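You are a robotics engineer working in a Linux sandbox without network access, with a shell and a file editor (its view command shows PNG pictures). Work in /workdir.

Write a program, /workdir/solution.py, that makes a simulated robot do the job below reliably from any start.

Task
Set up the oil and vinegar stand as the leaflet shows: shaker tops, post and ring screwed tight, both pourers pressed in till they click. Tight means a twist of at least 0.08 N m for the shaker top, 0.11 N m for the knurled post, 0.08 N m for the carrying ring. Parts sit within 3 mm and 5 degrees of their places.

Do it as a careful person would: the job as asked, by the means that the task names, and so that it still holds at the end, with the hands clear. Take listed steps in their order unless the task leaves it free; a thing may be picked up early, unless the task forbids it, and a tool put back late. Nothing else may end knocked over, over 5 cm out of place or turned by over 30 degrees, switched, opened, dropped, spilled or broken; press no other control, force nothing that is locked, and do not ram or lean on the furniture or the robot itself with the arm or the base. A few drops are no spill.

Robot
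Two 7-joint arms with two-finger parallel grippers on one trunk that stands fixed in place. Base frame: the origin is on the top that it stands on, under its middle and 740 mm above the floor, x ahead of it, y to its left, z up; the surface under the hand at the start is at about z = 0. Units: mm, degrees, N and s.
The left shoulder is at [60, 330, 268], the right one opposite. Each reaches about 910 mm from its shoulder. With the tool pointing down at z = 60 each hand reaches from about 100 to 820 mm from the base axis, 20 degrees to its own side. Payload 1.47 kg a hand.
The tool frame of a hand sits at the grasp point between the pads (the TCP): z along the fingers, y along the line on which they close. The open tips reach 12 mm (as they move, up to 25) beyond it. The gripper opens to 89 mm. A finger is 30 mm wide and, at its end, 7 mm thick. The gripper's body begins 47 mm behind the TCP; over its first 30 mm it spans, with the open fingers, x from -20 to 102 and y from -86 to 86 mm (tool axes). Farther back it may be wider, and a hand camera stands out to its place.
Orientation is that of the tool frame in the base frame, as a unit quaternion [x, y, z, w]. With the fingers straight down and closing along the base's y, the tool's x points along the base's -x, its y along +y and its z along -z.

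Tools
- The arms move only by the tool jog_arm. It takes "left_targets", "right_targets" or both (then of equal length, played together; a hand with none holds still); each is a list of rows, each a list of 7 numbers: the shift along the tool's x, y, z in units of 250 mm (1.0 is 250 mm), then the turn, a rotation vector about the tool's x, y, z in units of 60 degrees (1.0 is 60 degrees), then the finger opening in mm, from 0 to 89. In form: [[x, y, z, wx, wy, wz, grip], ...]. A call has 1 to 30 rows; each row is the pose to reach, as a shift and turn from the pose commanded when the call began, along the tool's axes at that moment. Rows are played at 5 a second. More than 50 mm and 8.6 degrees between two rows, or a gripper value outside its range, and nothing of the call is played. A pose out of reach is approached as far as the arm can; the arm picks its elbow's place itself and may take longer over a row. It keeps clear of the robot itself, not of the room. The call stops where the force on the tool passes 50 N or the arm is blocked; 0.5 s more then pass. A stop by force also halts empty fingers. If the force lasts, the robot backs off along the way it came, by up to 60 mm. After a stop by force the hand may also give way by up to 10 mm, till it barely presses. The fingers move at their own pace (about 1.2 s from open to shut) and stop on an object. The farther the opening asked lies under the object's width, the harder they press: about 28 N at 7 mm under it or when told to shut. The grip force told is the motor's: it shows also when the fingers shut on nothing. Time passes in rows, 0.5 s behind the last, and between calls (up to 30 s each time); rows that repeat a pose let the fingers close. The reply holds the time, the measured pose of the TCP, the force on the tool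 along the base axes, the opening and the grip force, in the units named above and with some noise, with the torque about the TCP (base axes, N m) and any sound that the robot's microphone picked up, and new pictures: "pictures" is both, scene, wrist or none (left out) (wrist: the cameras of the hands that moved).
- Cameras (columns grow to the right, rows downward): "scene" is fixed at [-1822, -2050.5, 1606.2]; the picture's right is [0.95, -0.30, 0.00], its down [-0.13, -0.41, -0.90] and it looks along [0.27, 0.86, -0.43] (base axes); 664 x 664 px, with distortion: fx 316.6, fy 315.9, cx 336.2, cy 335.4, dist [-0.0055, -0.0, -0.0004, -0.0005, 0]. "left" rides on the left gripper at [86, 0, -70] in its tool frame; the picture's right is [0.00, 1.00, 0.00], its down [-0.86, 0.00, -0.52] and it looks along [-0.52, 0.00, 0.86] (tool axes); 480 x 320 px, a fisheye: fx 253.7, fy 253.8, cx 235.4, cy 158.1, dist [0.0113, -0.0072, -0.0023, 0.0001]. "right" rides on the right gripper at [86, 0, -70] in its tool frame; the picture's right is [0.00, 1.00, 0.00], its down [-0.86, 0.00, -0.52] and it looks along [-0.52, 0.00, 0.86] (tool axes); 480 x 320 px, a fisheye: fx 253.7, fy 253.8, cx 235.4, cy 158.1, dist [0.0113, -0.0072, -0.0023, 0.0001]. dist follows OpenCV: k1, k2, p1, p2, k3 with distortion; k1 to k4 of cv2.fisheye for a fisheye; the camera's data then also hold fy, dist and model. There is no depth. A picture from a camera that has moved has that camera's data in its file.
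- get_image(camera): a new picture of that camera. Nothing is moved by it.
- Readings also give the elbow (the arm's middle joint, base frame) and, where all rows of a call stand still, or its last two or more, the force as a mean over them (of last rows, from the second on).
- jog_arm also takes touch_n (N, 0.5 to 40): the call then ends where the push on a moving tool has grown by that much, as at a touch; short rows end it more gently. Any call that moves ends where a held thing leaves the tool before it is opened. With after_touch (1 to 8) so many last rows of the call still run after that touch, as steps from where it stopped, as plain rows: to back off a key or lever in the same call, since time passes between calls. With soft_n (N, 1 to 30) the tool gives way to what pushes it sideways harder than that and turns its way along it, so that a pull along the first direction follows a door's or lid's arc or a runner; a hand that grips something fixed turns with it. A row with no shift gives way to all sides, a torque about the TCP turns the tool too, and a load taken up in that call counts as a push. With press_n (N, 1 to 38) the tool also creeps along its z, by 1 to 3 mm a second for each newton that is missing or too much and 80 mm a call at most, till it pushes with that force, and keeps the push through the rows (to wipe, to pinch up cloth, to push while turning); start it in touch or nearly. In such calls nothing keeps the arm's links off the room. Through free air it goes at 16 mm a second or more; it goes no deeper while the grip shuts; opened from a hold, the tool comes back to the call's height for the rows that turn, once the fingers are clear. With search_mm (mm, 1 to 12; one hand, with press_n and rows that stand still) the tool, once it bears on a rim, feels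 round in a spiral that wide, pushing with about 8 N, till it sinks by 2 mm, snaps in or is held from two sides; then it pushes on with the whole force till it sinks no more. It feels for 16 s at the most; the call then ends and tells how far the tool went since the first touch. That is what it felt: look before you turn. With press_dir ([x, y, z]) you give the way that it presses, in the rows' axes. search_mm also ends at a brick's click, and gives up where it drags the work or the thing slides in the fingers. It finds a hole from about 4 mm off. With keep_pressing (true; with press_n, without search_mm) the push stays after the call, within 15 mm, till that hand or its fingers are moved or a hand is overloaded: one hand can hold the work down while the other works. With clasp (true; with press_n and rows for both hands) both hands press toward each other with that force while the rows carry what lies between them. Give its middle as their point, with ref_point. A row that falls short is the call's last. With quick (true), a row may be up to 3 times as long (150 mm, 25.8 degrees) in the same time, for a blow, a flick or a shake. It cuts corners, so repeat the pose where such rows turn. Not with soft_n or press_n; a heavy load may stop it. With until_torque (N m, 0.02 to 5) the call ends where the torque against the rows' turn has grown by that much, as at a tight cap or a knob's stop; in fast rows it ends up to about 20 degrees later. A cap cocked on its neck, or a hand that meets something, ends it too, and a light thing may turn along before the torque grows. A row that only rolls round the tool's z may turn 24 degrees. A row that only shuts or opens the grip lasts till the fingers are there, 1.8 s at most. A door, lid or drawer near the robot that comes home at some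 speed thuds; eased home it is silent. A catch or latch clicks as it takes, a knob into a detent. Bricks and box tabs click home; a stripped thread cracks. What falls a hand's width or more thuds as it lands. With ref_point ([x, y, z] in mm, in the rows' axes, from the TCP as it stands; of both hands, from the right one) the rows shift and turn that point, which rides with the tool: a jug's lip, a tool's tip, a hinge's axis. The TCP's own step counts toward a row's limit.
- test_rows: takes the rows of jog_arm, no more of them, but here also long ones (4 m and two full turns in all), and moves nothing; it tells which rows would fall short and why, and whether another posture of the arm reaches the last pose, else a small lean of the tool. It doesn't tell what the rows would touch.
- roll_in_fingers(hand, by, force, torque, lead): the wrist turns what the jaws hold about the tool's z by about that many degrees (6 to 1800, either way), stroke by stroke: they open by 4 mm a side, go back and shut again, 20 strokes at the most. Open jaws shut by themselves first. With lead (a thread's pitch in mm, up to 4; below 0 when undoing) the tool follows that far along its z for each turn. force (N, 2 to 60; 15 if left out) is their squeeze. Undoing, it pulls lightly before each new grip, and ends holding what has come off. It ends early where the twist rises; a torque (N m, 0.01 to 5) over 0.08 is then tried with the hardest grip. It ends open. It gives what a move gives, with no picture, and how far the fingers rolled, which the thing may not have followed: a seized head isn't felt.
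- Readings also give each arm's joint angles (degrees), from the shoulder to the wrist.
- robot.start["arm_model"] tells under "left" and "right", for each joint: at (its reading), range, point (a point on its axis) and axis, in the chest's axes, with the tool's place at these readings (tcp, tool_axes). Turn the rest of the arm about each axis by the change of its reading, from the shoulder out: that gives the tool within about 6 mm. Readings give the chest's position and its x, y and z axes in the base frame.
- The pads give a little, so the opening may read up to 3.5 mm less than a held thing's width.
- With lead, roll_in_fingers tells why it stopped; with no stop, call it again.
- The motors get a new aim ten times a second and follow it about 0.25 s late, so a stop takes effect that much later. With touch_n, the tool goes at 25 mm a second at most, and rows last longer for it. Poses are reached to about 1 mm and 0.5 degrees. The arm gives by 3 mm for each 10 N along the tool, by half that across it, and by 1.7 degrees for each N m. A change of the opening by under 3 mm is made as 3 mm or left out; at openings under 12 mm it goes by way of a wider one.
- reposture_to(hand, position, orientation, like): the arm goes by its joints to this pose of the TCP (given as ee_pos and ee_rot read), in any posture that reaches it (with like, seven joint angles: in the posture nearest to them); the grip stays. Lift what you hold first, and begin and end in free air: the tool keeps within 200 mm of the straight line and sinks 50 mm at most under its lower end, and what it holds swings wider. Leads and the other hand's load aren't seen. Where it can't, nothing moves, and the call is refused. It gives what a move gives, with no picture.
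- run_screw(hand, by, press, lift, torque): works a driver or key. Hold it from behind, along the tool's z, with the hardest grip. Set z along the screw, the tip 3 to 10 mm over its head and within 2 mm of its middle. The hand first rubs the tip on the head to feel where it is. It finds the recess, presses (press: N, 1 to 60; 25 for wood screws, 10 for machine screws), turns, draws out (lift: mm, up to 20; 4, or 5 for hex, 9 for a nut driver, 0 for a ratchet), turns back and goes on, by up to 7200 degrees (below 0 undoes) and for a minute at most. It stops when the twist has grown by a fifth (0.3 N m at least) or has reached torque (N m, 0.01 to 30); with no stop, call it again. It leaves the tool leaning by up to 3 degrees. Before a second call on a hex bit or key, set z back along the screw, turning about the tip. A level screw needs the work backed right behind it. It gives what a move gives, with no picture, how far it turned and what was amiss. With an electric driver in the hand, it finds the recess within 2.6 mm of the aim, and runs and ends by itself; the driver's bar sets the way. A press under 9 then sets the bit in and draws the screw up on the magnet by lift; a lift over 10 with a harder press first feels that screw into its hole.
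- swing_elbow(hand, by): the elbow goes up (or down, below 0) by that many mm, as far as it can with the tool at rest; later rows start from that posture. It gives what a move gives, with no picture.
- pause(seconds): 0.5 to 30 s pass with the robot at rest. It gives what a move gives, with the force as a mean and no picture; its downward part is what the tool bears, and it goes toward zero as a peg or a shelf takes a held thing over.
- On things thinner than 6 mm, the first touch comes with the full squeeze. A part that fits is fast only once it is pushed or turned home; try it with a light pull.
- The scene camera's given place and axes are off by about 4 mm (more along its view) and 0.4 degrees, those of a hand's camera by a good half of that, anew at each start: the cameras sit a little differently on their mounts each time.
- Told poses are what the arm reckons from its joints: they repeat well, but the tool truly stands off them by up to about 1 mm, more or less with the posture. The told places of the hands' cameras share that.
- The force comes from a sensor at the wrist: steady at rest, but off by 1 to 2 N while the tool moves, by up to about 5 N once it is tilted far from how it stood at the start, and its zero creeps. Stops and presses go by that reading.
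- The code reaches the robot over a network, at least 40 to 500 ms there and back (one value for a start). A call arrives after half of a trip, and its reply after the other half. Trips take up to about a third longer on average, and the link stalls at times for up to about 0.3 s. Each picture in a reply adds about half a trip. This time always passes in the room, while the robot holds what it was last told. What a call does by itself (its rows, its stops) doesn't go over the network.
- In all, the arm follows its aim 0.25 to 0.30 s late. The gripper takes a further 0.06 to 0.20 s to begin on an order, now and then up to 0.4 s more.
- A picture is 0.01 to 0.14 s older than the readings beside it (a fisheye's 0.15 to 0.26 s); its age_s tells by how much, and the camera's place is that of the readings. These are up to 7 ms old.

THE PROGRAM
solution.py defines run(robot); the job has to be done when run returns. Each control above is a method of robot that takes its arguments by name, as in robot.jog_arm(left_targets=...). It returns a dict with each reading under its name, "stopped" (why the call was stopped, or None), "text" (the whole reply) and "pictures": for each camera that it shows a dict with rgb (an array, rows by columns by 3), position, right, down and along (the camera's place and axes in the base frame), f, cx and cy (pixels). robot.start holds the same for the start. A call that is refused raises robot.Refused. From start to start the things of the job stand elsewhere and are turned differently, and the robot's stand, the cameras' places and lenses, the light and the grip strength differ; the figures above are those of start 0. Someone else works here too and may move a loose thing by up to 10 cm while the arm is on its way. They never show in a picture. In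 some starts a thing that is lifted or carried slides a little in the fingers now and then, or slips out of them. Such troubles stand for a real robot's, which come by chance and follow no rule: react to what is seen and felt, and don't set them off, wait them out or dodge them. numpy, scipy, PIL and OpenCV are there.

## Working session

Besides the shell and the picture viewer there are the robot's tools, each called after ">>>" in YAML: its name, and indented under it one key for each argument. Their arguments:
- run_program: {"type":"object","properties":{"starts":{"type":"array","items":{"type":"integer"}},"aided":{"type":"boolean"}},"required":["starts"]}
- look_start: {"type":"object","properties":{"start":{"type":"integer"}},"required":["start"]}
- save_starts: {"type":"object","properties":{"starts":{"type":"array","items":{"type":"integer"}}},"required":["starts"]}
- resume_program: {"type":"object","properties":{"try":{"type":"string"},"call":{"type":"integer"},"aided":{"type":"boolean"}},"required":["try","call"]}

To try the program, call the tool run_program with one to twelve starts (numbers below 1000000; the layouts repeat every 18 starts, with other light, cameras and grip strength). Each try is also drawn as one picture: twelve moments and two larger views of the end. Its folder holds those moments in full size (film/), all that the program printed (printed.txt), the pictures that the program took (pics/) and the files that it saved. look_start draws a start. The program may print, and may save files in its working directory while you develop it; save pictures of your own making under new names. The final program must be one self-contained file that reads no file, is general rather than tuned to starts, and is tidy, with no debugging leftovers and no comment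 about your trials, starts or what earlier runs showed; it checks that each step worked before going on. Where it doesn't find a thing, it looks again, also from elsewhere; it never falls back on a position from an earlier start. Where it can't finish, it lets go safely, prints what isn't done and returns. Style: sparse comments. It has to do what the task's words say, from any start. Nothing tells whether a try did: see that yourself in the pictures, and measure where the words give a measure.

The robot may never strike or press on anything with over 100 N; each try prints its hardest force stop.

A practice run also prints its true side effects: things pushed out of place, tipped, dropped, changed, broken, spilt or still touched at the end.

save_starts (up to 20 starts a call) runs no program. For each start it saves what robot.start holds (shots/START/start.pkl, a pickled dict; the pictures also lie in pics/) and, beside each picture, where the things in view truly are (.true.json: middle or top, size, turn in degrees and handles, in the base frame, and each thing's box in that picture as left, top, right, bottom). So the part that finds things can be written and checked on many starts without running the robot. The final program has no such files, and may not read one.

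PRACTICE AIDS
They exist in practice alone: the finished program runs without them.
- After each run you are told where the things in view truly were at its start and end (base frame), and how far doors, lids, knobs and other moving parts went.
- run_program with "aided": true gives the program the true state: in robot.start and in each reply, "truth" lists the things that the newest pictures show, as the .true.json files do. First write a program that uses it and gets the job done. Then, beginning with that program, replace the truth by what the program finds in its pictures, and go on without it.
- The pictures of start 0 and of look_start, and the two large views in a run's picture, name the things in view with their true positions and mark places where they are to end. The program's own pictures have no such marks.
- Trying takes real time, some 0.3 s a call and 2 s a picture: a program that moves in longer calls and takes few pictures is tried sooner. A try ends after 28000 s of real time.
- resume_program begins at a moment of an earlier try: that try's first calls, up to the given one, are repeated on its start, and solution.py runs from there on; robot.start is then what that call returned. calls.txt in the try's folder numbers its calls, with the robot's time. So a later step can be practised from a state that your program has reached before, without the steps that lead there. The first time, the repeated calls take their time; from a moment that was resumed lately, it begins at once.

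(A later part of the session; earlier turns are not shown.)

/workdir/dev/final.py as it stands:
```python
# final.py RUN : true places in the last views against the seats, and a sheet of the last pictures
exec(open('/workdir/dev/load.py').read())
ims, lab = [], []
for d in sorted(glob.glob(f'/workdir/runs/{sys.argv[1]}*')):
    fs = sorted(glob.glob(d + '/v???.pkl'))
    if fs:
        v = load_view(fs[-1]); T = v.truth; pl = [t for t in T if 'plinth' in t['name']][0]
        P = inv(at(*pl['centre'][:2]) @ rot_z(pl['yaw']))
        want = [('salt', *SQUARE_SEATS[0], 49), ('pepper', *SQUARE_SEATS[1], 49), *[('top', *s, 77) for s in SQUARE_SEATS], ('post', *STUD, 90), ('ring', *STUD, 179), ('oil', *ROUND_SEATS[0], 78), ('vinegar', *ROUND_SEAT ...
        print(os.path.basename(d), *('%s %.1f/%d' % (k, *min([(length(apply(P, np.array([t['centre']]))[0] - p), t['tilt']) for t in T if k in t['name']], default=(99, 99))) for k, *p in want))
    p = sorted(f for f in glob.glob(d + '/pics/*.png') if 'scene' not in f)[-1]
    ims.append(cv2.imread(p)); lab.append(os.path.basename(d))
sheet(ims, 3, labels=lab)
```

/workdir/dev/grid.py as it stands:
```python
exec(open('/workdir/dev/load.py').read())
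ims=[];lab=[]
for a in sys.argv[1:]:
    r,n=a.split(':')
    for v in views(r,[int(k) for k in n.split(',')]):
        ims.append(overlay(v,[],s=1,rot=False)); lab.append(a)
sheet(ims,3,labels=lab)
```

>>> run_program:
  starts: [32,33,34,35,36,37]
  aided: true

```text
start 32: the program ran to its end; ended at 646 s after 388 calls; force stops 0; side effects: none; picture: runs/042_start32/film.png
truly, at the start (base frame, mm): salt shaker middle [107.0, 3.0, 29.0], turned -96.0 degrees; pepper shaker middle [185.0, -148.0, 29.0], turned 60.0 degrees; oil bottle middle [340.0, 135.0, 58.0], turned 91.0 degrees; vinegar bottle middle [214.0, -40.0, 58.0], turned 88.0 degrees; shaker top middle [343.0, -356.0, 9.0], turned 94.0 degrees; shaker top middle [711.0, -308.0, 9.0], turned 141.0 degrees; knurled post middle [530.0, -285.0, 75.0], turned -42.0 degrees; carrying ring middle [489.0, -313.0, 7.0], turned 35.0 degrees; pourer middle [401.0, -459.0, 11.0], turned 62.0 degrees; pourer middle [657.0, -461.0, 11.0], turned -128.0 degrees; fittings block middle [574.0, -326.0, 10.0], turned -42.0 degrees; leaflet middle [692.0, -7.0, 133.0], turned -38.0 degrees; marble plinth middle [392.0, -173.0, 20.0], turned -45.0 degrees
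truly, at the end (base frame, mm): salt shaker middle [335.0, -167.0, 49.0], turned -45.0 degrees; pepper shaker middle [399.0, -230.0, 49.0], turned 46.0 degrees; oil bottle middle [373.0, -111.0, 78.0], turned 61.0 degrees; vinegar bottle middle [455.0, -192.0, 78.0], turned 151.0 degrees; shaker top middle [335.0, -167.0, 77.0], turned -40.0 degrees; shaker top middle [399.0, -230.0, 77.0], turned 45.0 degrees; knurled post middle [401.0, -165.0, 90.0], turned -35.0 degrees; carrying ring middle [401.0, -165.0, 179.0], turned -43.0 degrees; pourer middle [373.0, -111.0, 151.0], turned 112.0 degrees; pourer middle [455.0, -192.0, 151.0], turned -57.0 degrees
50 The stand is set up.
50 cpu 34.745628766

start 33: the program ran to its end; ended at 677 s after 387 calls; force stops 0; side effects: none; picture: runs/042_start33/film.png
truly, at the start (base frame, mm): salt shaker middle [278.0, 133.0, 29.0], turned -73.0 degrees; pepper shaker middle [100.0, 32.0, 29.0], turned 1.0 degrees; oil bottle middle [425.0, 17.0, 58.0], turned 117.0 degrees; vinegar bottle middle [218.0, 215.0, 58.0], turned 102.0 degrees; shaker top middle [459.0, -298.0, 9.0], turned 122.0 degrees; shaker top middle [349.0, -181.0, 9.0], turned 13.0 degrees; knurled post middle [395.0, -121.0, 75.0], turned -43.0 degrees; carrying ring middle [617.0, -215.0, 7.0], turned -145.0 degrees; pourer middle [92.0, -199.0, 11.0], turned -120.0 degrees; pourer middle [534.0, -127.0, 11.0], turned -5.0 degrees; fittings block middle [439.0, -161.0, 10.0], turned -43.0 degrees; leaflet middle [435.0, 273.0, 133.0], turned -56.0 degrees; marble plinth middle [251.0, -32.0, 20.0], turned -45.0 degrees
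truly, at the end (base frame, mm): salt shaker middle [194.0, -25.0, 49.0], turned -45.0 degrees; pepper shaker middle [258.0, -89.0, 49.0], turned 45.0 degrees; oil bottle middle [231.0, 30.0, 78.0], turned 116.0 degrees; vinegar bottle middle [314.0, -51.0, 78.0], turned 129.0 degrees; shaker top middle [194.0, -25.0, 77.0], turned -35.0 degrees; shaker top middle [258.0, -89.0, 77.0], turned -148.0 degrees; knurled post middle [260.0, -23.0, 90.0], turned -65.0 degrees; carrying ring middle [260.0, -23.0, 179.0], turned -44.0 degrees; pourer middle [231.0, 30.0, 151.0], turned 165.0 degrees; pourer middle [314.0, -51.0, 151.0], turned -29.0 degrees; leaflet middle [435.0, 273.0, 133.0], turned -56.0 degrees
37 reposture_to was refused: it found no way there; nothing moved
47 The stand is set up.
47 cpu 32.195461565

start 34: the program ran to its end; ended at 717 s after 388 calls; force stops 0; side effects: none; picture: runs/042_start34/film.png
truly, at the start (base frame, mm): salt shaker middle [804.0, -127.0, 29.0], turned 159.0 degrees; pepper shaker middle [750.0, -2.0, 29.0], turned -121.0 degrees; oil bottle middle [574.0, 184.0, 58.0], turned 34.0 degrees; vinegar bottle middle [631.0, -97.0, 58.0], turned -83.0 degrees; shaker top middle [506.0, 138.0, 9.0], turned 175.0 degrees; shaker top middle [285.0, -181.0, 9.0], turned -39.0 degrees; knurled post middle [269.0, -56.0, 75.0], turned -179.0 degrees; carrying ring middle [529.0, -140.0, 7.0], turned 77.0 degrees; pourer middle [252.0, 78.0, 11.0], turned -40.0 degrees; pourer middle [443.0, -174.0, 11.0], turned -1.0 degrees; marble plinth middle [450.0, -5.0, 20.0], turned -180.0 degrees; leaflet middle [559.0, -319.0, 133.0], turned 179.0 degrees; fittings block middle [209.0, -57.0, 10.0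], turned -179.0 degrees
truly, at the end (base frame, mm): salt shaker middle [495.0, 31.0, 49.0], turned 91.0 degrees; pepper shaker middle [405.0, 31.0, 49.0], turned -1.0 degrees; oil bottle middle [508.0, -35.0, 78.0], turned 80.0 degrees; vinegar bottle middle [392.0, -36.0, 78.0], turned -8.0 degrees; shaker top middle [495.0, 31.0, 77.0], turned 5.0 degrees; shaker top middle [405.0, 31.0, 77.0], turned -171.0 degrees; knurled post middle [450.0, -17.0, 90.0], turned -145.0 degrees; carrying ring middle [450.0, -17.0, 179.0], turned -4.0 degrees; pourer middle [508.0, -35.0, 151.0], turned -45.0 degrees; pourer middle [392.0, -36.0, 151.0], turned -170.0 degrees; leaflet middle [559.0, -319.0, 133.0], turned 179.0 degrees
50 The stand is set up.
50 cpu 37.533831711

start 35: the program ran to its end; ended at 610 s after 379 calls; force stops 0; side effects: none; picture: runs/042_start35/film.png
truly, at the start (base frame, mm): salt shaker middle [143.0, -167.0, 29.0], turned -116.0 degrees; pepper shaker middle [358.0, 21.0, 29.0], turned -27.0 degrees; oil bottle middle [387.0, -48.0, 58.0], turned -53.0 degrees; vinegar bottle middle [126.0, 42.0, 58.0], turned 34.0 degrees; shaker top middle [544.0, -220.0, 9.0], turned -61.0 degrees; shaker top middle [451.0, -133.0, 9.0], turned 172.0 degrees; knurled post middle [438.0, -219.0, 75.0], turned -45.0 degrees; carrying ring middle [569.0, -425.0, 7.0], turned -87.0 degrees; pourer middle [314.0, -351.0, 11.0], turned -97.0 degrees; pourer middle [425.0, -392.0, 11.0], turned 118.0 degrees; leaflet middle [468.0, 128.0, 133.0], turned -48.0 degrees; fittings block middle [481.0, -262.0, 10.0], turned -45.0 degrees; marble plinth middle [286.0, -138.0, 20.0], turned -45.0 degrees
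truly, at the end (base frame, mm): salt shaker middle [229.0, -132.0, 49.0], turned -135.0 degrees; pepper shaker middle [293.0, -195.0, 49.0], turned -46.0 degrees; oil bottle middle [267.0, -76.0, 78.0], turned -46.0 degrees; vinegar bottle middle [349.0, -158.0, 78.0], turned 97.0 degrees; shaker top middle [293.0, -195.0, 77.0], turned 43.0 degrees; shaker top middle [229.0, -132.0, 77.0], turned -10.0 degrees; knurled post middle [295.0, -129.0, 90.0], turned -84.0 degrees; carrying ring middle [295.0, -129.0, 179.0], turned -46.0 degrees; pourer middle [267.0, -76.0, 151.0], turned 133.0 degrees; pourer middle [349.0, -158.0, 151.0], turned -30.0 degrees; leaflet middle [468.0, 128.0, 133.0], turned -48.0 degrees
48 The stand is set up.
48 cpu 33.792894793

start 36: the program ran to its end; ended at 860 s after 509 calls; force stops 0; side effects: none; picture: runs/042_start36/film.png
truly, at the start (base frame, mm): salt shaker middle [272.0, 148.0, 29.0], turned -31.0 degrees; pepper shaker middle [229.0, -221.0, 29.0], turned 173.0 degrees; oil bottle middle [418.0, 136.0, 58.0], turned -130.0 degrees; vinegar bottle middle [150.0, 120.0, 58.0], turned -165.0 degrees; shaker top middle [257.0, -326.0, 9.0], turned 134.0 degrees; shaker top middle [179.0, -341.0, 9.0], turned -79.0 degrees; knurled post middle [368.0, -246.0, 75.0], turned -91.0 degrees; carrying ring middle [440.0, -21.0, 7.0], turned -56.0 degrees; leaflet middle [635.0, -140.0, 133.0], turned -100.0 degrees; fittings block middle [367.0, -306.0, 10.0], turned -91.0 degrees; marble plinth middle [305.0, -50.0, 20.0], turned -90.0 degrees; water glass middle [695.0, -570.0, 45.0], turned -65.0 degrees
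truly, at the end (base frame, mm): salt shaker middle [269.0, -5.0, 49.0], turned 90.0 degrees; pepper shaker middle [269.0, -95.0, 49.0], turned 179.0 degrees; oil bottle middle [335.0, 7.0, 78.0], turned 128.0 degrees; vinegar bottle middle [336.0, -108.0, 78.0], turned 98.0 degrees; shaker top middle [269.0, -95.0, 77.0], turned -98.0 degrees; shaker top middle [269.0, -5.0, 77.0], turned 83.0 degrees; knurled post middle [317.0, -50.0, 90.0], turned -43.0 degrees; carrying ring middle [317.0, -50.0, 179.0], turned -90.0 degrees; pourer middle [336.0, -108.0, 151.0], turned 43.0 degrees; pourer middle [335.0, 7.0, 151.0], turned 55.0 degrees
5 stopped (right hand): the held thing left the tool; the commanded pose is now the measured one
5 lose salt shaker in back_off [269.3  -2.   89.2] truth [272.0, 148.0, 29.0] -31.0 0 err [  -2.7 -150.    60.2]
9 refound salt shaker 4 0.8 [265.5  76.1  23.2] 118.0 truth [267.0, 76.0, 24.0] 6.0 120 err [-1.5  0.1 -0.8]
10 reposture_to was refused: it found no way there; nothing moved
38 stopped (left hand): the held thing left the tool; the commanded pose is now the measured one
38 lose oil bottle in back_off [392.8  64.6 115.3] truth [418.0, 136.0, 58.0] -130.0 0 err [-25.2 -71.4  57.3]
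40 refound oil bottle 2 0.83 [477.2  51.9  23. ] 90.0 truth [477.0, 53.0, 22.0] -88.0 91 err [ 0.2 -1.1  1. ]
47 stopped (left hand): the held thing left the tool; the commanded pose is now the measured one
47 lose pourer in back_off [ 183.3 -128.    32.7] truth [124.0, -161.0, 11.0] 48.0 90 err [59.3 33.  21.7]
49 refound pourer 2 0.72 [ 189.1 -118.    11. ] 90.0 truth [189.0, -119.0, 11.0] 154.0 90 err [0.1 1.  0. ]
62 The stand is set up.
62 cpu 50.724950435000004

start 37: the program ran to its end; ended at 698 s after 401 calls; force stops 0; side effects: none; picture: runs/042_start37/film.png
truly, at the start (base frame, mm): salt shaker middle [241.0, 56.0, 29.0], turned -151.0 degrees; pepper shaker middle [199.0, 108.0, 29.0], turned -60.0 degrees; oil bottle middle [27.0, 148.0, 58.0], turned -20.0 degrees; vinegar bottle middle [143.0, 48.0, 58.0], turned -103.0 degrees; shaker top middle [366.0, -253.0, 9.0], turned -34.0 degrees; shaker top middle [669.0, -63.0, 9.0], turned 92.0 degrees; knurled post middle [494.0, -181.0, 75.0], turned -54.0 degrees; carrying ring middle [208.0, -196.0, 7.0], turned -142.0 degrees; pourer middle [430.0, -17.0, 11.0], turned -145.0 degrees; pourer middle [395.0, -336.0, 11.0], turned 12.0 degrees; leaflet middle [474.0, 191.0, 133.0], turned -51.0 degrees; marble plinth middle [322.0, -103.0, 20.0], turned -45.0 degrees; fittings block middle [530.0, -229.0, 10.0], turned -54.0 degrees
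truly, at the end (base frame, mm): salt shaker middle [264.0, -96.0, 49.0], turned -136.0 degrees; pepper shaker middle [328.0, -160.0, 49.0], turned -46.0 degrees; oil bottle middle [302.0, -40.0, 78.0], turned 141.0 degrees; vinegar bottle middle [384.0, -122.0, 78.0], turned -16.0 degrees; shaker top middle [264.0, -96.0, 77.0], turned 113.0 degrees; shaker top middle [328.0, -160.0, 77.0], turned -126.0 degrees; knurled post middle [330.0, -94.0, 90.0], turned -101.0 degrees; carrying ring middle [330.0, -94.0, 179.0], turned -48.0 degrees; pourer middle [302.0, -40.0, 151.0], turned 9.0 degrees; pourer middle [384.0, -122.0, 151.0], turned -31.0 degrees; leaflet middle [474.0, 191.0, 133.0], turned -51.0 degrees
16 lose shaker top in pick [669.6 -63.6   8.3] truth [669.0, -63.0, 9.0] 92.0 0 err [ 0.6 -0.6 -0.7]
16 the shaker top is not where it was
18 refound shaker top 2 0.91 [ 621.1 -109.     8.3] 0.0 truth [620.0, -108.0, 9.0] 94.0 0 err [ 1.1 -1.  -0.7]
50 The stand is set up.
50 cpu 37.294951483999995
```

```bash
cd /workdir && python dev/final.py 042; for d in runs/042*; do echo "$(basename $d) $(awk '/^VIEW/{on=($3=="inspect"); if(on) printf " | "} on && /    fit/{for(i=1;i<=NF;i++) if($i=="moved") printf "%s:%s ", substr($(i-2),1,3), $(i-1)}' $d/log.txt)"; done; df -h /workdir | tail -1
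```

```text
042_start32 salt 0.6/0 pepper 1.0/0 top 0.6/0 top 1.0/0 post 0.7/0 ring 0.7/0 oil 0.4/0 vinegar 1.0/0 pourer 0.4/0 pourer 1.0/0
042_start33 salt 0.9/0 pepper 0.9/0 top 0.9/0 top 0.9/0 post 0.7/0 ring 0.7/0 oil 0.4/0 vinegar 1.1/0 pourer 0.4/0 pourer 1.1/0
042_start34 salt 0.5/0 pepper 0.5/0 top 0.5/0 top 0.5/0 post 0.0/0 ring 0.0/0 oil 0.2/0 vinegar 1.0/0 pourer 0.2/0 pourer 1.0/0
042_start35 salt 0.6/0 pepper 1.0/0 top 0.6/0 top 1.0/0 post 0.7/0 ring 0.7/0 oil 0.4/0 vinegar 0.4/0 pourer 0.4/0 pourer 0.4/0
042_start36 salt 0.5/0 pepper 0.5/0 top 0.5/0 top 0.5/0 post 0.0/0 ring 0.0/0 oil 1.2/0 vinegar 1.0/0 pourer 1.2/0 pourer 1.0/0
042_start37 salt 0.6/0 pepper 0.6/0 top 0.6/0 top 0.6/0 post 0.7/0 ring 0.7/0 oil 0.4/0 vinegar 0.4/0 pourer 0.4/0 pourer 0.4/0
042_start32  | pli:0.82 sha:0.72 sha:0.68 top:0.72 top:0.68 pos:0.77 rin:0.59 bot:0.72 bot:0.76 pou:0.78 pou:0.76 
042_start33  | pli:0.8 sha:0.72 sha:0.69 top:0.51 top:0.61 pos:0.78 rin:0.6 bot:0.78 bot:0.59 pou:0.8 pou:0.79 
042_start34  | pli:0.82 sha:0.62 sha:0.79 top:0.63 top:0.78 pos:0.81 rin:0.58 bot:0.71 bot:0.76 pou:0.73 pou:0.86 
042_start35  | pli:0.82 sha:0.67 sha:0.73 top:0.8 top:0.75 pos:0.88 rin:nan bot:0.69 bot:0.64 pou:0.71 pou:0.73  | pli:0.77 rin:0.66 
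042_start36  | pli:0.81 sha:0.59 sha:0.7 top:0.62 top:0.63 pos:0.87 rin:0.81 bot:0.71 bot:0.7 pou:0.8 pou:0.86 
042_start37  | pli:0.75 sha:0.74 sha:0.74 top:0.8 top:0.75 pos:0.85 rin:0.6 bot:0.71 bot:0.62 pou:0.72 pou:0.95 
/dev/vda        252G  3.1G   79G   4% /
```

>>> run_program:
  starts: [38,39,40,41,42,43]
  aided: true

```text
start 38: the program ran to its end; ended at 668 s after 434 calls; force stops 0; side effects: none; picture: runs/043_start38/film.png
truly, at the start (base frame, mm): salt shaker middle [464.0, -150.0, 29.0], turned -47.0 degrees; pepper shaker middle [757.0, 68.0, 29.0], turned -20.0 degrees; oil bottle middle [603.0, 94.0, 58.0], turned 79.0 degrees; vinegar bottle middle [772.0, -163.0, 58.0], turned 92.0 degrees; shaker top middle [320.0, 112.0, 9.0], turned 26.0 degrees; shaker top middle [95.0, 143.0, 9.0], turned -91.0 degrees; knurled post middle [267.0, -93.0, 75.0], turned -172.0 degrees; carrying ring middle [488.0, 142.0, 7.0], turned 97.0 degrees; pourer middle [287.0, -6.0, 11.0], turned 161.0 degrees; pourer middle [232.0, 11.0, 11.0], turned 95.0 degrees; leaflet middle [516.0, -363.0, 133.0], turned -178.0 degrees; marble plinth middle [450.0, -5.0, 20.0], turned -180.0 degrees; fittings block middle [208.0, -101.0, 10.0], turned -172.0 degrees
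truly, at the end (base frame, mm): salt shaker middle [495.0, 31.0, 49.0], turned 1.0 degrees; pepper shaker middle [405.0, 31.0, 49.0], turned -91.0 degrees; oil bottle middle [508.0, -35.0, 78.0], turned 115.0 degrees; vinegar bottle middle [392.0, -35.0, 78.0], turned 96.0 degrees; shaker top middle [495.0, 31.0, 77.0], turned -104.0 degrees; shaker top middle [405.0, 31.0, 77.0], turned 77.0 degrees; knurled post middle [450.0, -17.0, 90.0], turned -115.0 degrees; carrying ring middle [450.0, -17.0, 179.0], turned -2.0 degrees; pourer middle [508.0, -35.0, 151.0], turned 44.0 degrees; pourer middle [392.0, -35.0, 151.0], turned -166.0 degrees; leaflet middle [516.0, -363.0, 133.0], turned -178.0 degrees
11 lose pepper shaker in look [757.2  67.7  29. ] truth [727.0, 109.0, 29.0] -21.0 0 err [ 30.2 -41.3  -0. ]
27 stopped in row 7 (left hand): the held thing left the tool; the commanded pose is now the measured one
27 lose knurled post in back_off [265.7 -92.2 100.6] truth [267.0, -93.0, 75.0] -172.0 0 err [-1.3  0.8 25.6]
29 refound knurled post 2 0.94 [265.5 -90.9  74.8] 0.0 truth [267.0, -92.0, 75.0] -171.0 0 err [-1.5  1.1 -0.2]
56 The stand is set up.
56 cpu 42.558594932999995

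start 39: the program ran to its end; ended at 594 s after 385 calls; force stops 0; side effects: none; picture: runs/043_start39/film.png
truly, at the start (base frame, mm): salt shaker middle [440.0, -34.0, 29.0], turned 135.0 degrees; pepper shaker middle [413.0, 78.0, 29.0], turned 157.0 degrees; oil bottle middle [339.0, 270.0, 58.0], turned 158.0 degrees; vinegar bottle middle [395.0, 381.0, 58.0], turned -55.0 degrees; shaker top middle [126.0, -165.0, 9.0], turned -25.0 degrees; shaker top middle [212.0, -271.0, 9.0], turned -120.0 degrees; knurled post middle [358.0, -142.0, 75.0], turned -94.0 degrees; carrying ring middle [172.0, -12.0, 7.0], turned 73.0 degrees; pourer middle [542.0, -191.0, 11.0], turned -102.0 degrees; pourer middle [210.0, -130.0, 11.0], turned 128.0 degrees; leaflet middle [636.0, 133.0, 133.0], turned -92.0 degrees; marble plinth middle [305.0, 50.0, 20.0], turned -90.0 degrees; fittings block middle [353.0, -202.0, 10.0], turned -94.0 degrees
truly, at the end (base frame, mm): salt shaker middle [269.0, 95.0, 49.0], turned 91.0 degrees; pepper shaker middle [269.0, 5.0, 49.0], turned 178.0 degrees; oil bottle middle [336.0, 107.0, 78.0], turned -119.0 degrees; vinegar bottle middle [335.0, -8.0, 78.0], turned -131.0 degrees; shaker top middle [269.0, 5.0, 77.0], turned 162.0 degrees; shaker top middle [269.0, 95.0, 77.0], turned 42.0 degrees; knurled post middle [317.0, 50.0, 90.0], turned -69.0 degrees; carrying ring middle [317.0, 50.0, 179.0], turned 91.0 degrees; pourer middle [335.0, -8.0, 151.0], turned -30.0 degrees; pourer middle [336.0, 107.0, 151.0], turned 59.0 degrees
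9 dabs pepper shaker 3
17 dabs shaker top 2
47 The stand is set up.
47 cpu 34.835919801

start 40: the program ran to its end; ended at 577 s after 368 calls; force stops 0; side effects: none; picture: runs/043_start40/film.png
truly, at the start (base frame, mm): salt shaker middle [126.0, -180.0, 29.0], turned -56.0 degrees; pepper shaker middle [248.0, 88.0, 29.0], turned 19.0 degrees; oil bottle middle [264.0, 231.0, 58.0], turned -8.0 degrees; vinegar bottle middle [118.0, 135.0, 58.0], turned -6.0 degrees; shaker top middle [123.0, 3.0, 9.0], turned 1.0 degrees; shaker top middle [512.0, -113.0, 9.0], turned 52.0 degrees; knurled post middle [403.0, -184.0, 75.0], turned -45.0 degrees; carrying ring middle [378.0, -11.0, 7.0], turned 94.0 degrees; pourer middle [368.0, -299.0, 11.0], turned -77.0 degrees; pourer middle [624.0, -311.0, 11.0], turned -46.0 degrees; leaflet middle [550.0, 81.0, 133.0], turned -50.0 degrees; fittings block middle [446.0, -226.0, 10.0], turned -45.0 degrees; marble plinth middle [251.0, -102.0, 20.0], turned -45.0 degrees
truly, at the end (base frame, mm): salt shaker middle [194.0, -96.0, 49.0], turned -45.0 degrees; pepper shaker middle [258.0, -160.0, 49.0], turned 46.0 degrees; oil bottle middle [232.0, -41.0, 78.0], turned -73.0 degrees; vinegar bottle middle [313.0, -122.0, 78.0], turned -12.0 degrees; shaker top middle [194.0, -96.0, 77.0], turned -174.0 degrees; shaker top middle [258.0, -160.0, 77.0], turned -136.0 degrees; knurled post middle [260.0, -94.0, 90.0], turned -82.0 degrees; carrying ring middle [260.0, -94.0, 179.0], turned -45.0 degrees; pourer middle [313.0, -122.0, 151.0], turned -45.0 degrees; pourer middle [232.0, -41.0, 151.0], turned -4.0 degrees; leaflet middle [550.0, 81.0, 133.0], turned -50.0 degrees
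48 The stand is set up.
48 cpu 35.296065819

start 41: the program ran to its end; ended at 772 s after 399 calls; force stops 0; side effects: none; picture: runs/043_start41/film.png
truly, at the start (base frame, mm): salt shaker middle [232.0, -69.0, 29.0], turned 56.0 degrees; pepper shaker middle [184.0, 147.0, 29.0], turned -42.0 degrees; oil bottle middle [300.0, 33.0, 58.0], turned 63.0 degrees; vinegar bottle middle [164.0, -44.0, 58.0], turned 142.0 degrees; shaker top middle [504.0, -87.0, 9.0], turned 79.0 degrees; shaker top middle [315.0, -281.0, 9.0], turned -86.0 degrees; knurled post middle [546.0, -206.0, 75.0], turned -29.0 degrees; carrying ring middle [537.0, -409.0, 7.0], turned -136.0 degrees; pourer middle [449.0, -266.0, 11.0], turned -35.0 degrees; pourer middle [683.0, -408.0, 11.0], turned 81.0 degrees; leaflet middle [626.0, 13.0, 133.0], turned -44.0 degrees; marble plinth middle [357.0, -138.0, 20.0], turned -45.0 degrees; fittings block middle [599.0, -235.0, 10.0], turned -29.0 degrees
truly, at the end (base frame, mm): salt shaker middle [300.0, -131.0, 49.0], turned 44.0 degrees; pepper shaker middle [364.0, -195.0, 49.0], turned -44.0 degrees; oil bottle middle [338.0, -76.0, 78.0], turned 25.0 degrees; vinegar bottle middle [420.0, -158.0, 78.0], turned -140.0 degrees; shaker top middle [300.0, -131.0, 77.0], turned -102.0 degrees; shaker top middle [364.0, -195.0, 77.0], turned 100.0 degrees; knurled post middle [366.0, -129.0, 90.0], turned 16.0 degrees; carrying ring middle [366.0, -129.0, 179.0], turned 136.0 degrees; pourer middle [338.0, -76.0, 151.0], turned 90.0 degrees; pourer middle [420.0, -158.0, 151.0], turned -30.0 degrees
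49 The stand is set up.
49 cpu 38.458792071999994

start 42: the program ran to its end; ended at 815 s after 436 calls; force stops 0; side effects: none; picture: runs/043_start42/film.png
truly, at the start (base frame, mm): salt shaker middle [97.0, -135.0, 29.0], turned -69.0 degrees; pepper shaker middle [227.0, 134.0, 29.0], turned 38.0 degrees; oil bottle middle [145.0, 26.0, 58.0], turned 18.0 degrees; vinegar bottle middle [372.0, 33.0, 58.0], turned -17.0 degrees; shaker top middle [200.0, -208.0, 9.0], turned -53.0 degrees; shaker top middle [525.0, -121.0, 9.0], turned -27.0 degrees; knurled post middle [427.0, -236.0, 75.0], turned -44.0 degrees; carrying ring middle [371.0, -319.0, 7.0], turned 155.0 degrees; pourer middle [605.0, -236.0, 11.0], turned 30.0 degrees; pourer middle [670.0, -324.0, 11.0], turned 146.0 degrees; leaflet middle [497.0, 158.0, 133.0], turned -48.0 degrees; marble plinth middle [322.0, -102.0, 20.0], turned -45.0 degrees; fittings block middle [470.0, -278.0, 10.0], turned -44.0 degrees
truly, at the end (base frame, mm): salt shaker middle [265.0, -96.0, 49.0], turned -45.0 degrees; pepper shaker middle [328.0, -160.0, 49.0], turned 46.0 degrees; oil bottle middle [302.0, -40.0, 78.0], turned 68.0 degrees; vinegar bottle middle [385.0, -122.0, 78.0], turned 14.0 degrees; shaker top middle [328.0, -160.0, 77.0], turned 171.0 degrees; shaker top middle [265.0, -96.0, 77.0], turned 172.0 degrees; knurled post middle [330.0, -94.0, 90.0], turned -83.0 degrees; carrying ring middle [330.0, -94.0, 179.0], turned -44.0 degrees; pourer middle [385.0, -122.0, 151.0], turned -32.0 degrees; pourer middle [302.0, -40.0, 151.0], turned 82.0 degrees; leaflet middle [497.0, 158.0, 133.0], turned -48.0 degrees
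9 lose pepper shaker in look [226.6 133.5  29. ] truth [285.0, 113.0, 29.0] 37.0 0 err [-58.4  20.5  -0. ]
15 dabs pepper shaker 3
40 stopped (left hand): the held thing left the tool; the commanded pose is now the measured one
40 lose vinegar bottle in back_off [371.6  32.1  83.2] truth [372.0, 33.0, 58.0] -17.0 0 err [-0.4 -0.9 25.2]
45 refound vinegar bottle 5 0.64 [373.2  29.5  57. ] 2.0 truth [372.0, 31.0, 58.0] -19.0 0 err [ 1.2 -1.5 -1. ]
59 The stand is set up.
59 cpu 73.36975315699999

start 43: the program ran to its end; ended at 633 s after 369 calls; force stops 0; side effects: none; picture: runs/043_start43/film.png
truly, at the start (base frame, mm): salt shaker middle [92.0, -86.0, 29.0], turned 29.0 degrees; pepper shaker middle [277.0, 121.0, 29.0], turned 132.0 degrees; oil bottle middle [386.0, 30.0, 58.0], turned -44.0 degrees; vinegar bottle middle [52.0, 106.0, 58.0], turned 43.0 degrees; shaker top middle [139.0, -131.0, 9.0], turned 121.0 degrees; shaker top middle [184.0, -194.0, 9.0], turned 24.0 degrees; knurled post middle [394.0, -156.0, 75.0], turned -54.0 degrees; carrying ring middle [527.0, -49.0, 7.0], turned -97.0 degrees; pourer middle [268.0, -263.0, 11.0], turned -170.0 degrees; pourer middle [442.0, -14.0, 11.0], turned -48.0 degrees; fittings block middle [430.0, -204.0, 10.0], turned -54.0 degrees; leaflet middle [383.0, 239.0, 133.0], turned -42.0 degrees; marble plinth middle [251.0, -32.0, 20.0], turned -45.0 degrees
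truly, at the end (base frame, mm): salt shaker middle [194.0, -26.0, 49.0], turned 44.0 degrees; pepper shaker middle [257.0, -89.0, 49.0], turned 136.0 degrees; oil bottle middle [232.0, 30.0, 78.0], turned 98.0 degrees; vinegar bottle middle [314.0, -52.0, 78.0], turned 5.0 degrees; shaker top middle [257.0, -89.0, 77.0], turned -42.0 degrees; shaker top middle [194.0, -26.0, 77.0], turned 175.0 degrees; knurled post middle [260.0, -24.0, 90.0], turned -80.0 degrees; carrying ring middle [260.0, -24.0, 179.0], turned -49.0 degrees; pourer middle [232.0, 30.0, 151.0], turned 167.0 degrees; pourer middle [314.0, -52.0, 151.0], turned -32.0 degrees; leaflet middle [383.0, 239.0, 133.0], turned -42.0 degrees
47 The stand is set up.
47 cpu 34.171523394000005
```

>>> run_program:
  starts: [44,45,46,47,48,49]
  aided: true

```text
start 44: the program ran to its end; ended at 637 s after 411 calls; force stops 0; side effects: none; picture: runs/044_start44/film.png
truly, at the start (base frame, mm): salt shaker middle [199.0, 226.0, 29.0], turned 98.0 degrees; pepper shaker middle [171.0, -161.0, 29.0], turned 32.0 degrees; oil bottle middle [77.0, -105.0, 58.0], turned -68.0 degrees; vinegar bottle middle [101.0, 138.0, 58.0], turned 40.0 degrees; shaker top middle [394.0, 13.0, 9.0], turned -156.0 degrees; shaker top middle [544.0, -281.0, 9.0], turned -104.0 degrees; knurled post middle [415.0, -117.0, 75.0], turned -45.0 degrees; carrying ring middle [333.0, -223.0, 7.0], turned -67.0 degrees; pourer middle [485.0, -94.0, 11.0], turned -42.0 degrees; pourer middle [416.0, -201.0, 11.0], turned -37.0 degrees; leaflet middle [545.0, 125.0, 133.0], turned -58.0 degrees; fittings block middle [457.0, -159.0, 10.0], turned -45.0 degrees; marble plinth middle [251.0,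 -32.0, 20.0], turned -45.0 degrees
truly, at the end (base frame, mm): salt shaker middle [194.0, -25.0, 49.0], turned 136.0 degrees; pepper shaker middle [258.0, -89.0, 49.0], turned 44.0 degrees; oil bottle middle [232.0, 31.0, 78.0], turned 31.0 degrees; vinegar bottle middle [314.0, -51.0, 78.0], turned 113.0 degrees; shaker top middle [258.0, -89.0, 77.0], turned 1.0 degrees; shaker top middle [194.0, -25.0, 77.0], turned 82.0 degrees; knurled post middle [260.0, -23.0, 90.0], turned 0.0 degrees; carrying ring middle [260.0, -23.0, 179.0], turned -45.0 degrees; pourer middle [232.0, 31.0, 151.0], turned 152.0 degrees; pourer middle [314.0, -51.0, 151.0], turned 0.0 degrees; leaflet middle [545.0, 125.0, 133.0], turned -58.0 degrees
14 dabs pepper shaker 3
52 The stand is set up.
52 cpu 48.216127076999996

start 45: the program ran to its end; ended at 693 s after 403 calls; force stops 0; side effects: none; picture: runs/044_start45/film.png
truly, at the start (base frame, mm): salt shaker middle [285.0, 72.0, 29.0], turned -176.0 degrees; pepper shaker middle [263.0, -248.0, 29.0], turned -161.0 degrees; oil bottle middle [78.0, 80.0, 58.0], turned -126.0 degrees; vinegar bottle middle [439.0, -7.0, 58.0], turned 26.0 degrees; shaker top middle [185.0, -172.0, 9.0], turned -144.0 degrees; shaker top middle [481.0, -475.0, 9.0], turned 1.0 degrees; knurled post middle [509.0, -219.0, 75.0], turned -45.0 degrees; carrying ring middle [413.0, -378.0, 7.0], turned -17.0 degrees; pourer middle [673.0, -133.0, 11.0], turned -68.0 degrees; pourer middle [575.0, -449.0, 11.0], turned -42.0 degrees; leaflet middle [532.0, 175.0, 133.0], turned -55.0 degrees; marble plinth middle [357.0, -138.0, 20.0], turned -45.0 degrees; fittings block middle [552.0, -262.0, 10.0], turned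 -45.0 degrees
truly, at the end (base frame, mm): salt shaker middle [300.0, -131.0, 49.0], turned 135.0 degrees; pepper shaker middle [363.0, -195.0, 49.0], turned -134.0 degrees; oil bottle middle [337.0, -74.0, 78.0], turned -113.0 degrees; vinegar bottle middle [420.0, -157.0, 78.0], turned 18.0 degrees; shaker top middle [363.0, -195.0, 77.0], turned 28.0 degrees; shaker top middle [300.0, -131.0, 77.0], turned -178.0 degrees; knurled post middle [366.0, -129.0, 90.0], turned 9.0 degrees; carrying ring middle [366.0, -129.0, 179.0], turned -43.0 degrees; pourer middle [420.0, -157.0, 151.0], turned -60.0 degrees; leaflet middle [532.0, 175.0, 133.0], turned -55.0 degrees
11 dabs pepper shaker 3
50 The stand is set up.
50 cpu 39.908846994

start 46: the program ran to its end; ended at 704 s after 407 calls; force stops 0; side effects: none; picture: runs/044_start46/film.png
truly, at the start (base frame, mm): salt shaker middle [380.0, 238.0, 29.0], turned 57.0 degrees; pepper shaker middle [378.0, 175.0, 29.0], turned -9.0 degrees; oil bottle middle [182.0, 106.0, 58.0], turned -152.0 degrees; vinegar bottle middle [455.0, -25.0, 58.0], turned -63.0 degrees; shaker top middle [183.0, -311.0, 9.0], turned -91.0 degrees; shaker top middle [386.0, -230.0, 9.0], turned 155.0 degrees; knurled post middle [290.0, -259.0, 75.0], turned -86.0 degrees; carrying ring middle [160.0, -128.0, 7.0], turned -135.0 degrees; pourer middle [491.0, -430.0, 11.0], turned 135.0 degrees; pourer middle [438.0, -123.0, 11.0], turned -177.0 degrees; fittings block middle [294.0, -319.0, 10.0], turned -86.0 degrees; leaflet middle [620.0, -136.0, 133.0], turned -93.0 degrees; marble plinth middle [305.0, -50.0, 20.0], turned -90.0 degrees; water glass middle [695.0, -570.0, 45.0], turned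 -65.0 degrees
truly, at the end (base frame, mm): salt shaker middle [269.0, -5.0, 49.0], turned 91.0 degrees; pepper shaker middle [269.0, -95.0, 49.0], turned 1.0 degrees; oil bottle middle [335.0, 8.0, 78.0], turned -124.0 degrees; vinegar bottle middle [336.0, -108.0, 78.0], turned -173.0 degrees; shaker top middle [269.0, -95.0, 77.0], turned 127.0 degrees; shaker top middle [269.0, -5.0, 77.0], turned -17.0 degrees; knurled post middle [317.0, -50.0, 90.0], turned -69.0 degrees; carrying ring middle [317.0, -50.0, 179.0], turned -89.0 degrees; pourer middle [336.0, -108.0, 151.0], turned 71.0 degrees; pourer middle [335.0, 8.0, 151.0], turned 29.0 degrees
46 lose pourer in pick [ 490.2 -429.3   11. ] truth [491.0, -430.0, 11.0] 135.0 90 err [-0.8  0.7  0. ]
46 the pourer is not where it was
48 refound pourer 2 0.87 [ 459.4 -349.9   11. ] 90.0 truth [459.0, -350.0, 11.0] 180.0 90 err [0.4 0.1 0. ]
54 The stand is set up.
54 cpu 44.732247696

start 47: the program ran to its end; ended at 926 s after 618 calls; force stops 0; side effects: none; picture: runs/044_start47/film.png
truly, at the start (base frame, mm): salt shaker middle [127.0, 136.0, 29.0], turned 157.0 degrees; pepper shaker middle [72.0, 63.0, 29.0], turned -20.0 degrees; oil bottle middle [79.0, -131.0, 58.0], turned 11.0 degrees; vinegar bottle middle [159.0, 243.0, 58.0], turned 97.0 degrees; shaker top middle [523.0, -286.0, 9.0], turned 39.0 degrees; shaker top middle [282.0, -245.0, 9.0], turned -124.0 degrees; knurled post middle [403.0, -113.0, 75.0], turned -45.0 degrees; carrying ring middle [182.0, -162.0, 7.0], turned 18.0 degrees; pourer middle [393.0, -319.0, 11.0], turned -139.0 degrees; pourer middle [317.0, 66.0, 11.0], turned -91.0 degrees; leaflet middle [541.0, 104.0, 133.0], turned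 -43.0 degrees; marble plinth middle [251.0, -32.0, 20.0], turned -45.0 degrees; fittings block middle [446.0, -155.0, 10.0], turned -45.0 degrees
truly, at the end (base frame, mm): salt shaker middle [194.0, -25.0, 49.0], turned 134.0 degrees; pepper shaker middle [258.0, -89.0, 49.0], turned -44.0 degrees; oil bottle middle [232.0, 31.0, 78.0], turned 47.0 degrees; vinegar bottle middle [314.0, -51.0, 78.0], turned 111.0 degrees; shaker top middle [258.0, -89.0, 77.0], turned -133.0 degrees; shaker top middle [194.0, -25.0, 77.0], turned 22.0 degrees; knurled post middle [260.0, -23.0, 90.0], turned -4.0 degrees; carrying ring middle [260.0, -23.0, 179.0], turned -44.0 degrees; pourer middle [232.0, 31.0, 151.0], turned 165.0 degrees; pourer middle [287.0, 50.0, 11.0], turned -146.0 degrees
ake hold of the pourer
65 lose pourer in plan_grasp [287.7  49.4  11. ] truth [287.0, 50.0, 11.0] -146.0 90 err [ 0.7 -0.6 -0. ]
65 no way to take hold of the pourer
67 lose pourer in plan_grasp [287.5  49.4  11. ] truth [287.0, 50.0, 11.0] -146.0 90 err [ 0.5 -0.6  0. ]
67 no way to take hold of the pourer
69 lose pourer in plan_grasp [287.9  49.   11. ] truth [287.0, 50.0, 11.0] -146.0 90 err [ 0.9 -1.  -0. ]
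69 no way to take hold of the pourer
71 lose pourer in plan_grasp [288.1  49.   11. ] truth [287.0, 50.0, 11.0] -146.0 90 err [ 1.1 -1.   0. ]
71 no way to take hold of the pourer
73 lose pourer in plan_grasp [288.1  49.3  11. ] truth [287.0, 50.0, 11.0] -146.0 90 err [ 1.1 -0.7  0. ]
73 no way to take hold of the pourer
75 lose pourer in plan_grasp [288.   49.4  11. ] truth [287.0, 50.0, 11.0] -146.0 90 err [ 1.  -0.6  0. ]
75 no way to take hold of the pourer
77 lose pourer in plan_grasp [287.4  49.1  11. ] truth [287.0, 50.0, 11.0] -146.0 90 err [ 0.4 -0.9  0. ]
77 no way to take hold of the pourer
79 lose pourer in plan_grasp [288.1  49.2  11. ] truth [287.0, 50.0, 11.0] -146.0 90 err [ 1.1 -0.8  0. ]
79 no way to take hold of the pourer
82 lose pourer in plan_grasp [287.9  49.3  11. ] truth [287.0, 50.0, 11.0] -146.0 90 err [ 0.9 -0.7 -0. ]
82 no way to take hold of the pourer
84 lose pourer in plan_grasp [287.9  49.3  11. ] truth [287.0, 50.0, 11.0] -146.0 90 err [ 0.9 -0.7  0. ]
84 no way to take hold of the pourer
86 lose pourer in plan_grasp [287.2  48.9  11. ] truth [287.0, 50.0, 11.0] -146.0 90 err [ 0.2 -1.1  0. ]
86 no way to take hold of the pourer
88 lose pourer in plan_grasp [287.6  49.1  11. ] truth [287.0, 50.0, 11.0] -146.0 90 err [ 0.6 -0.9 -0. ]
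88 no way to take hold of the pourer
90 lose pourer in plan_grasp [287.5  49.   11. ] truth [287.0, 50.0, 11.0] -146.0 90 err [ 0.5 -1.   0. ]
90 no way to take hold of the pourer
92 lose pourer in plan_grasp [287.1  49.1  11. ] truth [287.0, 50.0, 11.0] -146.0 90 err [ 0.1 -0.9  0. ]
92 no way to take hold of the pourer
94 lose pourer in plan_grasp [287.3  48.7  11. ] truth [287.0, 50.0, 11.0] -146.0 90 err [ 0.3 -1.3  0. ]
94 no way to take hold of the pourer
96 lose pourer in plan_grasp [288.1  48.7  11. ] truth [287.0, 50.0, 11.0] -146.0 90 err [ 1.1 -1.3  0. ]
96 no way to take hold of the pourer
98 lose pourer in plan_grasp [287.8  49.1  11. ] truth [287.0, 50.0, 11.0] -146.0 90 err [ 0.8 -0.9  0. ]
98 no way to take hold of the pourer
98 Not done: pourer
98 cpu 101.07523805699999

start 48: the program ran to its end; ended at 728 s after 438 calls; force stops 0; side effects: none; picture: runs/044_start48/film.png
truly, at the start (base frame, mm): salt shaker middle [267.0, -314.0, 29.0], turned -101.0 degrees; pepper shaker middle [196.0, 253.0, 29.0], turned 16.0 degrees; oil bottle middle [166.0, -34.0, 58.0], turned -40.0 degrees; vinegar bottle middle [207.0, 113.0, 58.0], turned -10.0 degrees; shaker top middle [696.0, -230.0, 9.0], turned -12.0 degrees; shaker top middle [348.0, -350.0, 9.0], turned -36.0 degrees; knurled post middle [478.0, -174.0, 75.0], turned -47.0 degrees; carrying ring middle [446.0, -424.0, 7.0], turned 39.0 degrees; pourer middle [428.0, -241.0, 11.0], turned -156.0 degrees; pourer middle [514.0, -83.0, 11.0], turned 105.0 degrees; marble plinth middle [322.0, -102.0, 20.0], turned -45.0 degrees; leaflet middle [524.0, 125.0, 133.0], turned -47.0 degrees; fittings block middle [519.0, -218.0, 10.0], turned -47.0 degrees
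truly, at the end (base frame, mm): salt shaker middle [265.0, -96.0, 49.0], turned -45.0 degrees; pepper shaker middle [328.0, -159.0, 49.0], turned 45.0 degrees; oil bottle middle [302.0, -40.0, 78.0], turned -58.0 degrees; vinegar bottle middle [384.0, -121.0, 78.0], turned 59.0 degrees; shaker top middle [328.0, -159.0, 77.0], turned -100.0 degrees; shaker top middle [265.0, -96.0, 77.0], turned 151.0 degrees; knurled post middle [330.0, -94.0, 90.0], turned -20.0 degrees; carrying ring middle [330.0, -94.0, 179.0], turned -45.0 degrees; pourer middle [302.0, -40.0, 151.0], turned 91.0 degrees; pourer middle [384.0, -121.0, 151.0], turned -27.0 degrees; leaflet middle [524.0, 125.0, 133.0], turned -47.0 degrees
6 lose salt shaker in look [ 268.1 -313.8   28.9] truth [301.0, -406.0, 29.0] -100.0 0 err [-32.9  92.2  -0.1]
31 stopped (right hand): the held thing left the tool; the commanded pose is now the measured one
31 lose carrying ring in back_off [ 464.1 -301.4  110.4] truth [446.0, -424.0, 7.0] 39.0 98 err [ 18.1 122.6 103.4]
33 refound carrying ring 2 0.87 [ 502.6 -300.6    6.7] 98.0 truth [502.0, -301.0, 7.0] 125.0 98 err [ 0.6  0.4 -0.3]
39 stopped (left hand): the held thing left the tool; the commanded pose is now the measured one
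39 lose oil bottle in back_off [165.4 -34.4  83.3] truth [166.0, -34.0, 58.0] -40.0 0 err [-0.6 -0.4 25.3]
41 refound oil bottle 2 0.68 [164.6 -33.5  58. ] 0.0 truth [165.0, -33.0, 58.0] -36.0 0 err [-0.4 -0.5  0. ]
58 The stand is set up.
58 cpu 49.921589121

start 49: the program ran to its end; ended at 619 s after 406 calls; force stops 0; side effects: none; picture: runs/044_start49/film.png
truly, at the start (base frame, mm): salt shaker middle [71.0, -115.0, 29.0], turned -7.0 degrees; pepper shaker middle [142.0, 210.0, 29.0], turned 162.0 degrees; oil bottle middle [262.0, 123.0, 58.0], turned 99.0 degrees; vinegar bottle middle [-20.0, 135.0, 58.0], turned 20.0 degrees; shaker top middle [250.0, -260.0, 9.0], turned 142.0 degrees; shaker top middle [442.0, -91.0, 9.0], turned 167.0 degrees; knurled post middle [368.0, -148.0, 75.0], turned -45.0 degrees; carrying ring middle [305.0, 17.0, 7.0], turned -70.0 degrees; pourer middle [497.0, -317.0, 11.0], turned -149.0 degrees; pourer middle [526.0, -223.0, 11.0], turned -51.0 degrees; leaflet middle [459.0, 169.0, 133.0], turned -48.0 degrees; water glass middle [859.0, -159.0, 45.0], turned -20.0 degrees; fittings block middle [410.0, -191.0, 10.0], turned -45.0 degrees; marble plinth middle [216.0, -67.0, 20.0], turned -45.0 degrees; ouzo bottle middle [1064.0, -364.0, 90.0], turned -95.0 degrees
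truly, at the end (base frame, mm): salt shaker middle [158.0, -61.0, 49.0], turned 44.0 degrees; pepper shaker middle [222.0, -124.0, 49.0], turned -134.0 degrees; oil bottle middle [196.0, -4.0, 78.0], turned -126.0 degrees; vinegar bottle middle [278.0, -86.0, 78.0], turned 165.0 degrees; shaker top middle [158.0, -61.0, 77.0], turned -7.0 degrees; shaker top middle [222.0, -124.0, 77.0], turned -17.0 degrees; knurled post middle [224.0, -59.0, 90.0], turned -69.0 degrees; carrying ring middle [224.0, -59.0, 179.0], turned -48.0 degrees; pourer middle [278.0, -86.0, 151.0], turned -19.0 degrees; leaflet middle [459.0, 169.0, 133.0], turned -48.0 degrees
36 reposture_to was refused: it found no way there; nothing moved
50 The stand is set up.
50 cpu 43.817214948
```

```bash
cd /workdir && head -12 runs/044_start47/printed.txt | cut -c1-170; python dev/grid.py 044_start47:60,61,62,63,64,65
```

```text
9 dabs pepper shaker 3
16 lose shaker top in look [ 522.6 -285.7    8.4] truth [464.0, -271.0, 9.0] 37.0 0 err [ 58.6 -14.7  -0.6]
24 stopped (right hand): the held thing left the tool; the commanded pose is now the measured one
24 lose knurled post in back_off [394.2 -21.  162.7] truth [403.0, -113.0, 75.0] -45.0 0 err [-8.8 92.  87.7]
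26 refound knurled post 2 0.75 [315.2  51.2   9.7] 89.0 truth [315.0, 51.0, 10.0] 25.0 90 err [ 0.2  0.2 -0.3]
28 lose pourer in look [307.9  62.1  11. ] truth [288.0, 50.0, 11.0] -147.0 90 err [19.9 12.1  0. ]
37 dabs carrying ring 4
47 reposture_to was refused: it found no way there; nothing moved
51 lose pourer in plan_grasp [287.8  49.1  11. ] truth [287.0, 50.0, 11.0] -146.0 90 err [ 0.8 -0.9  0. ]
51 no way to take hold of the pourer
53 lose pourer in plan_grasp [287.7  49.   11. ] truth [287.0, 50.0, 11.0] -146.0 90 err [ 0.7 -1.  -0. ]
53 no way to take hold of the pourer
```

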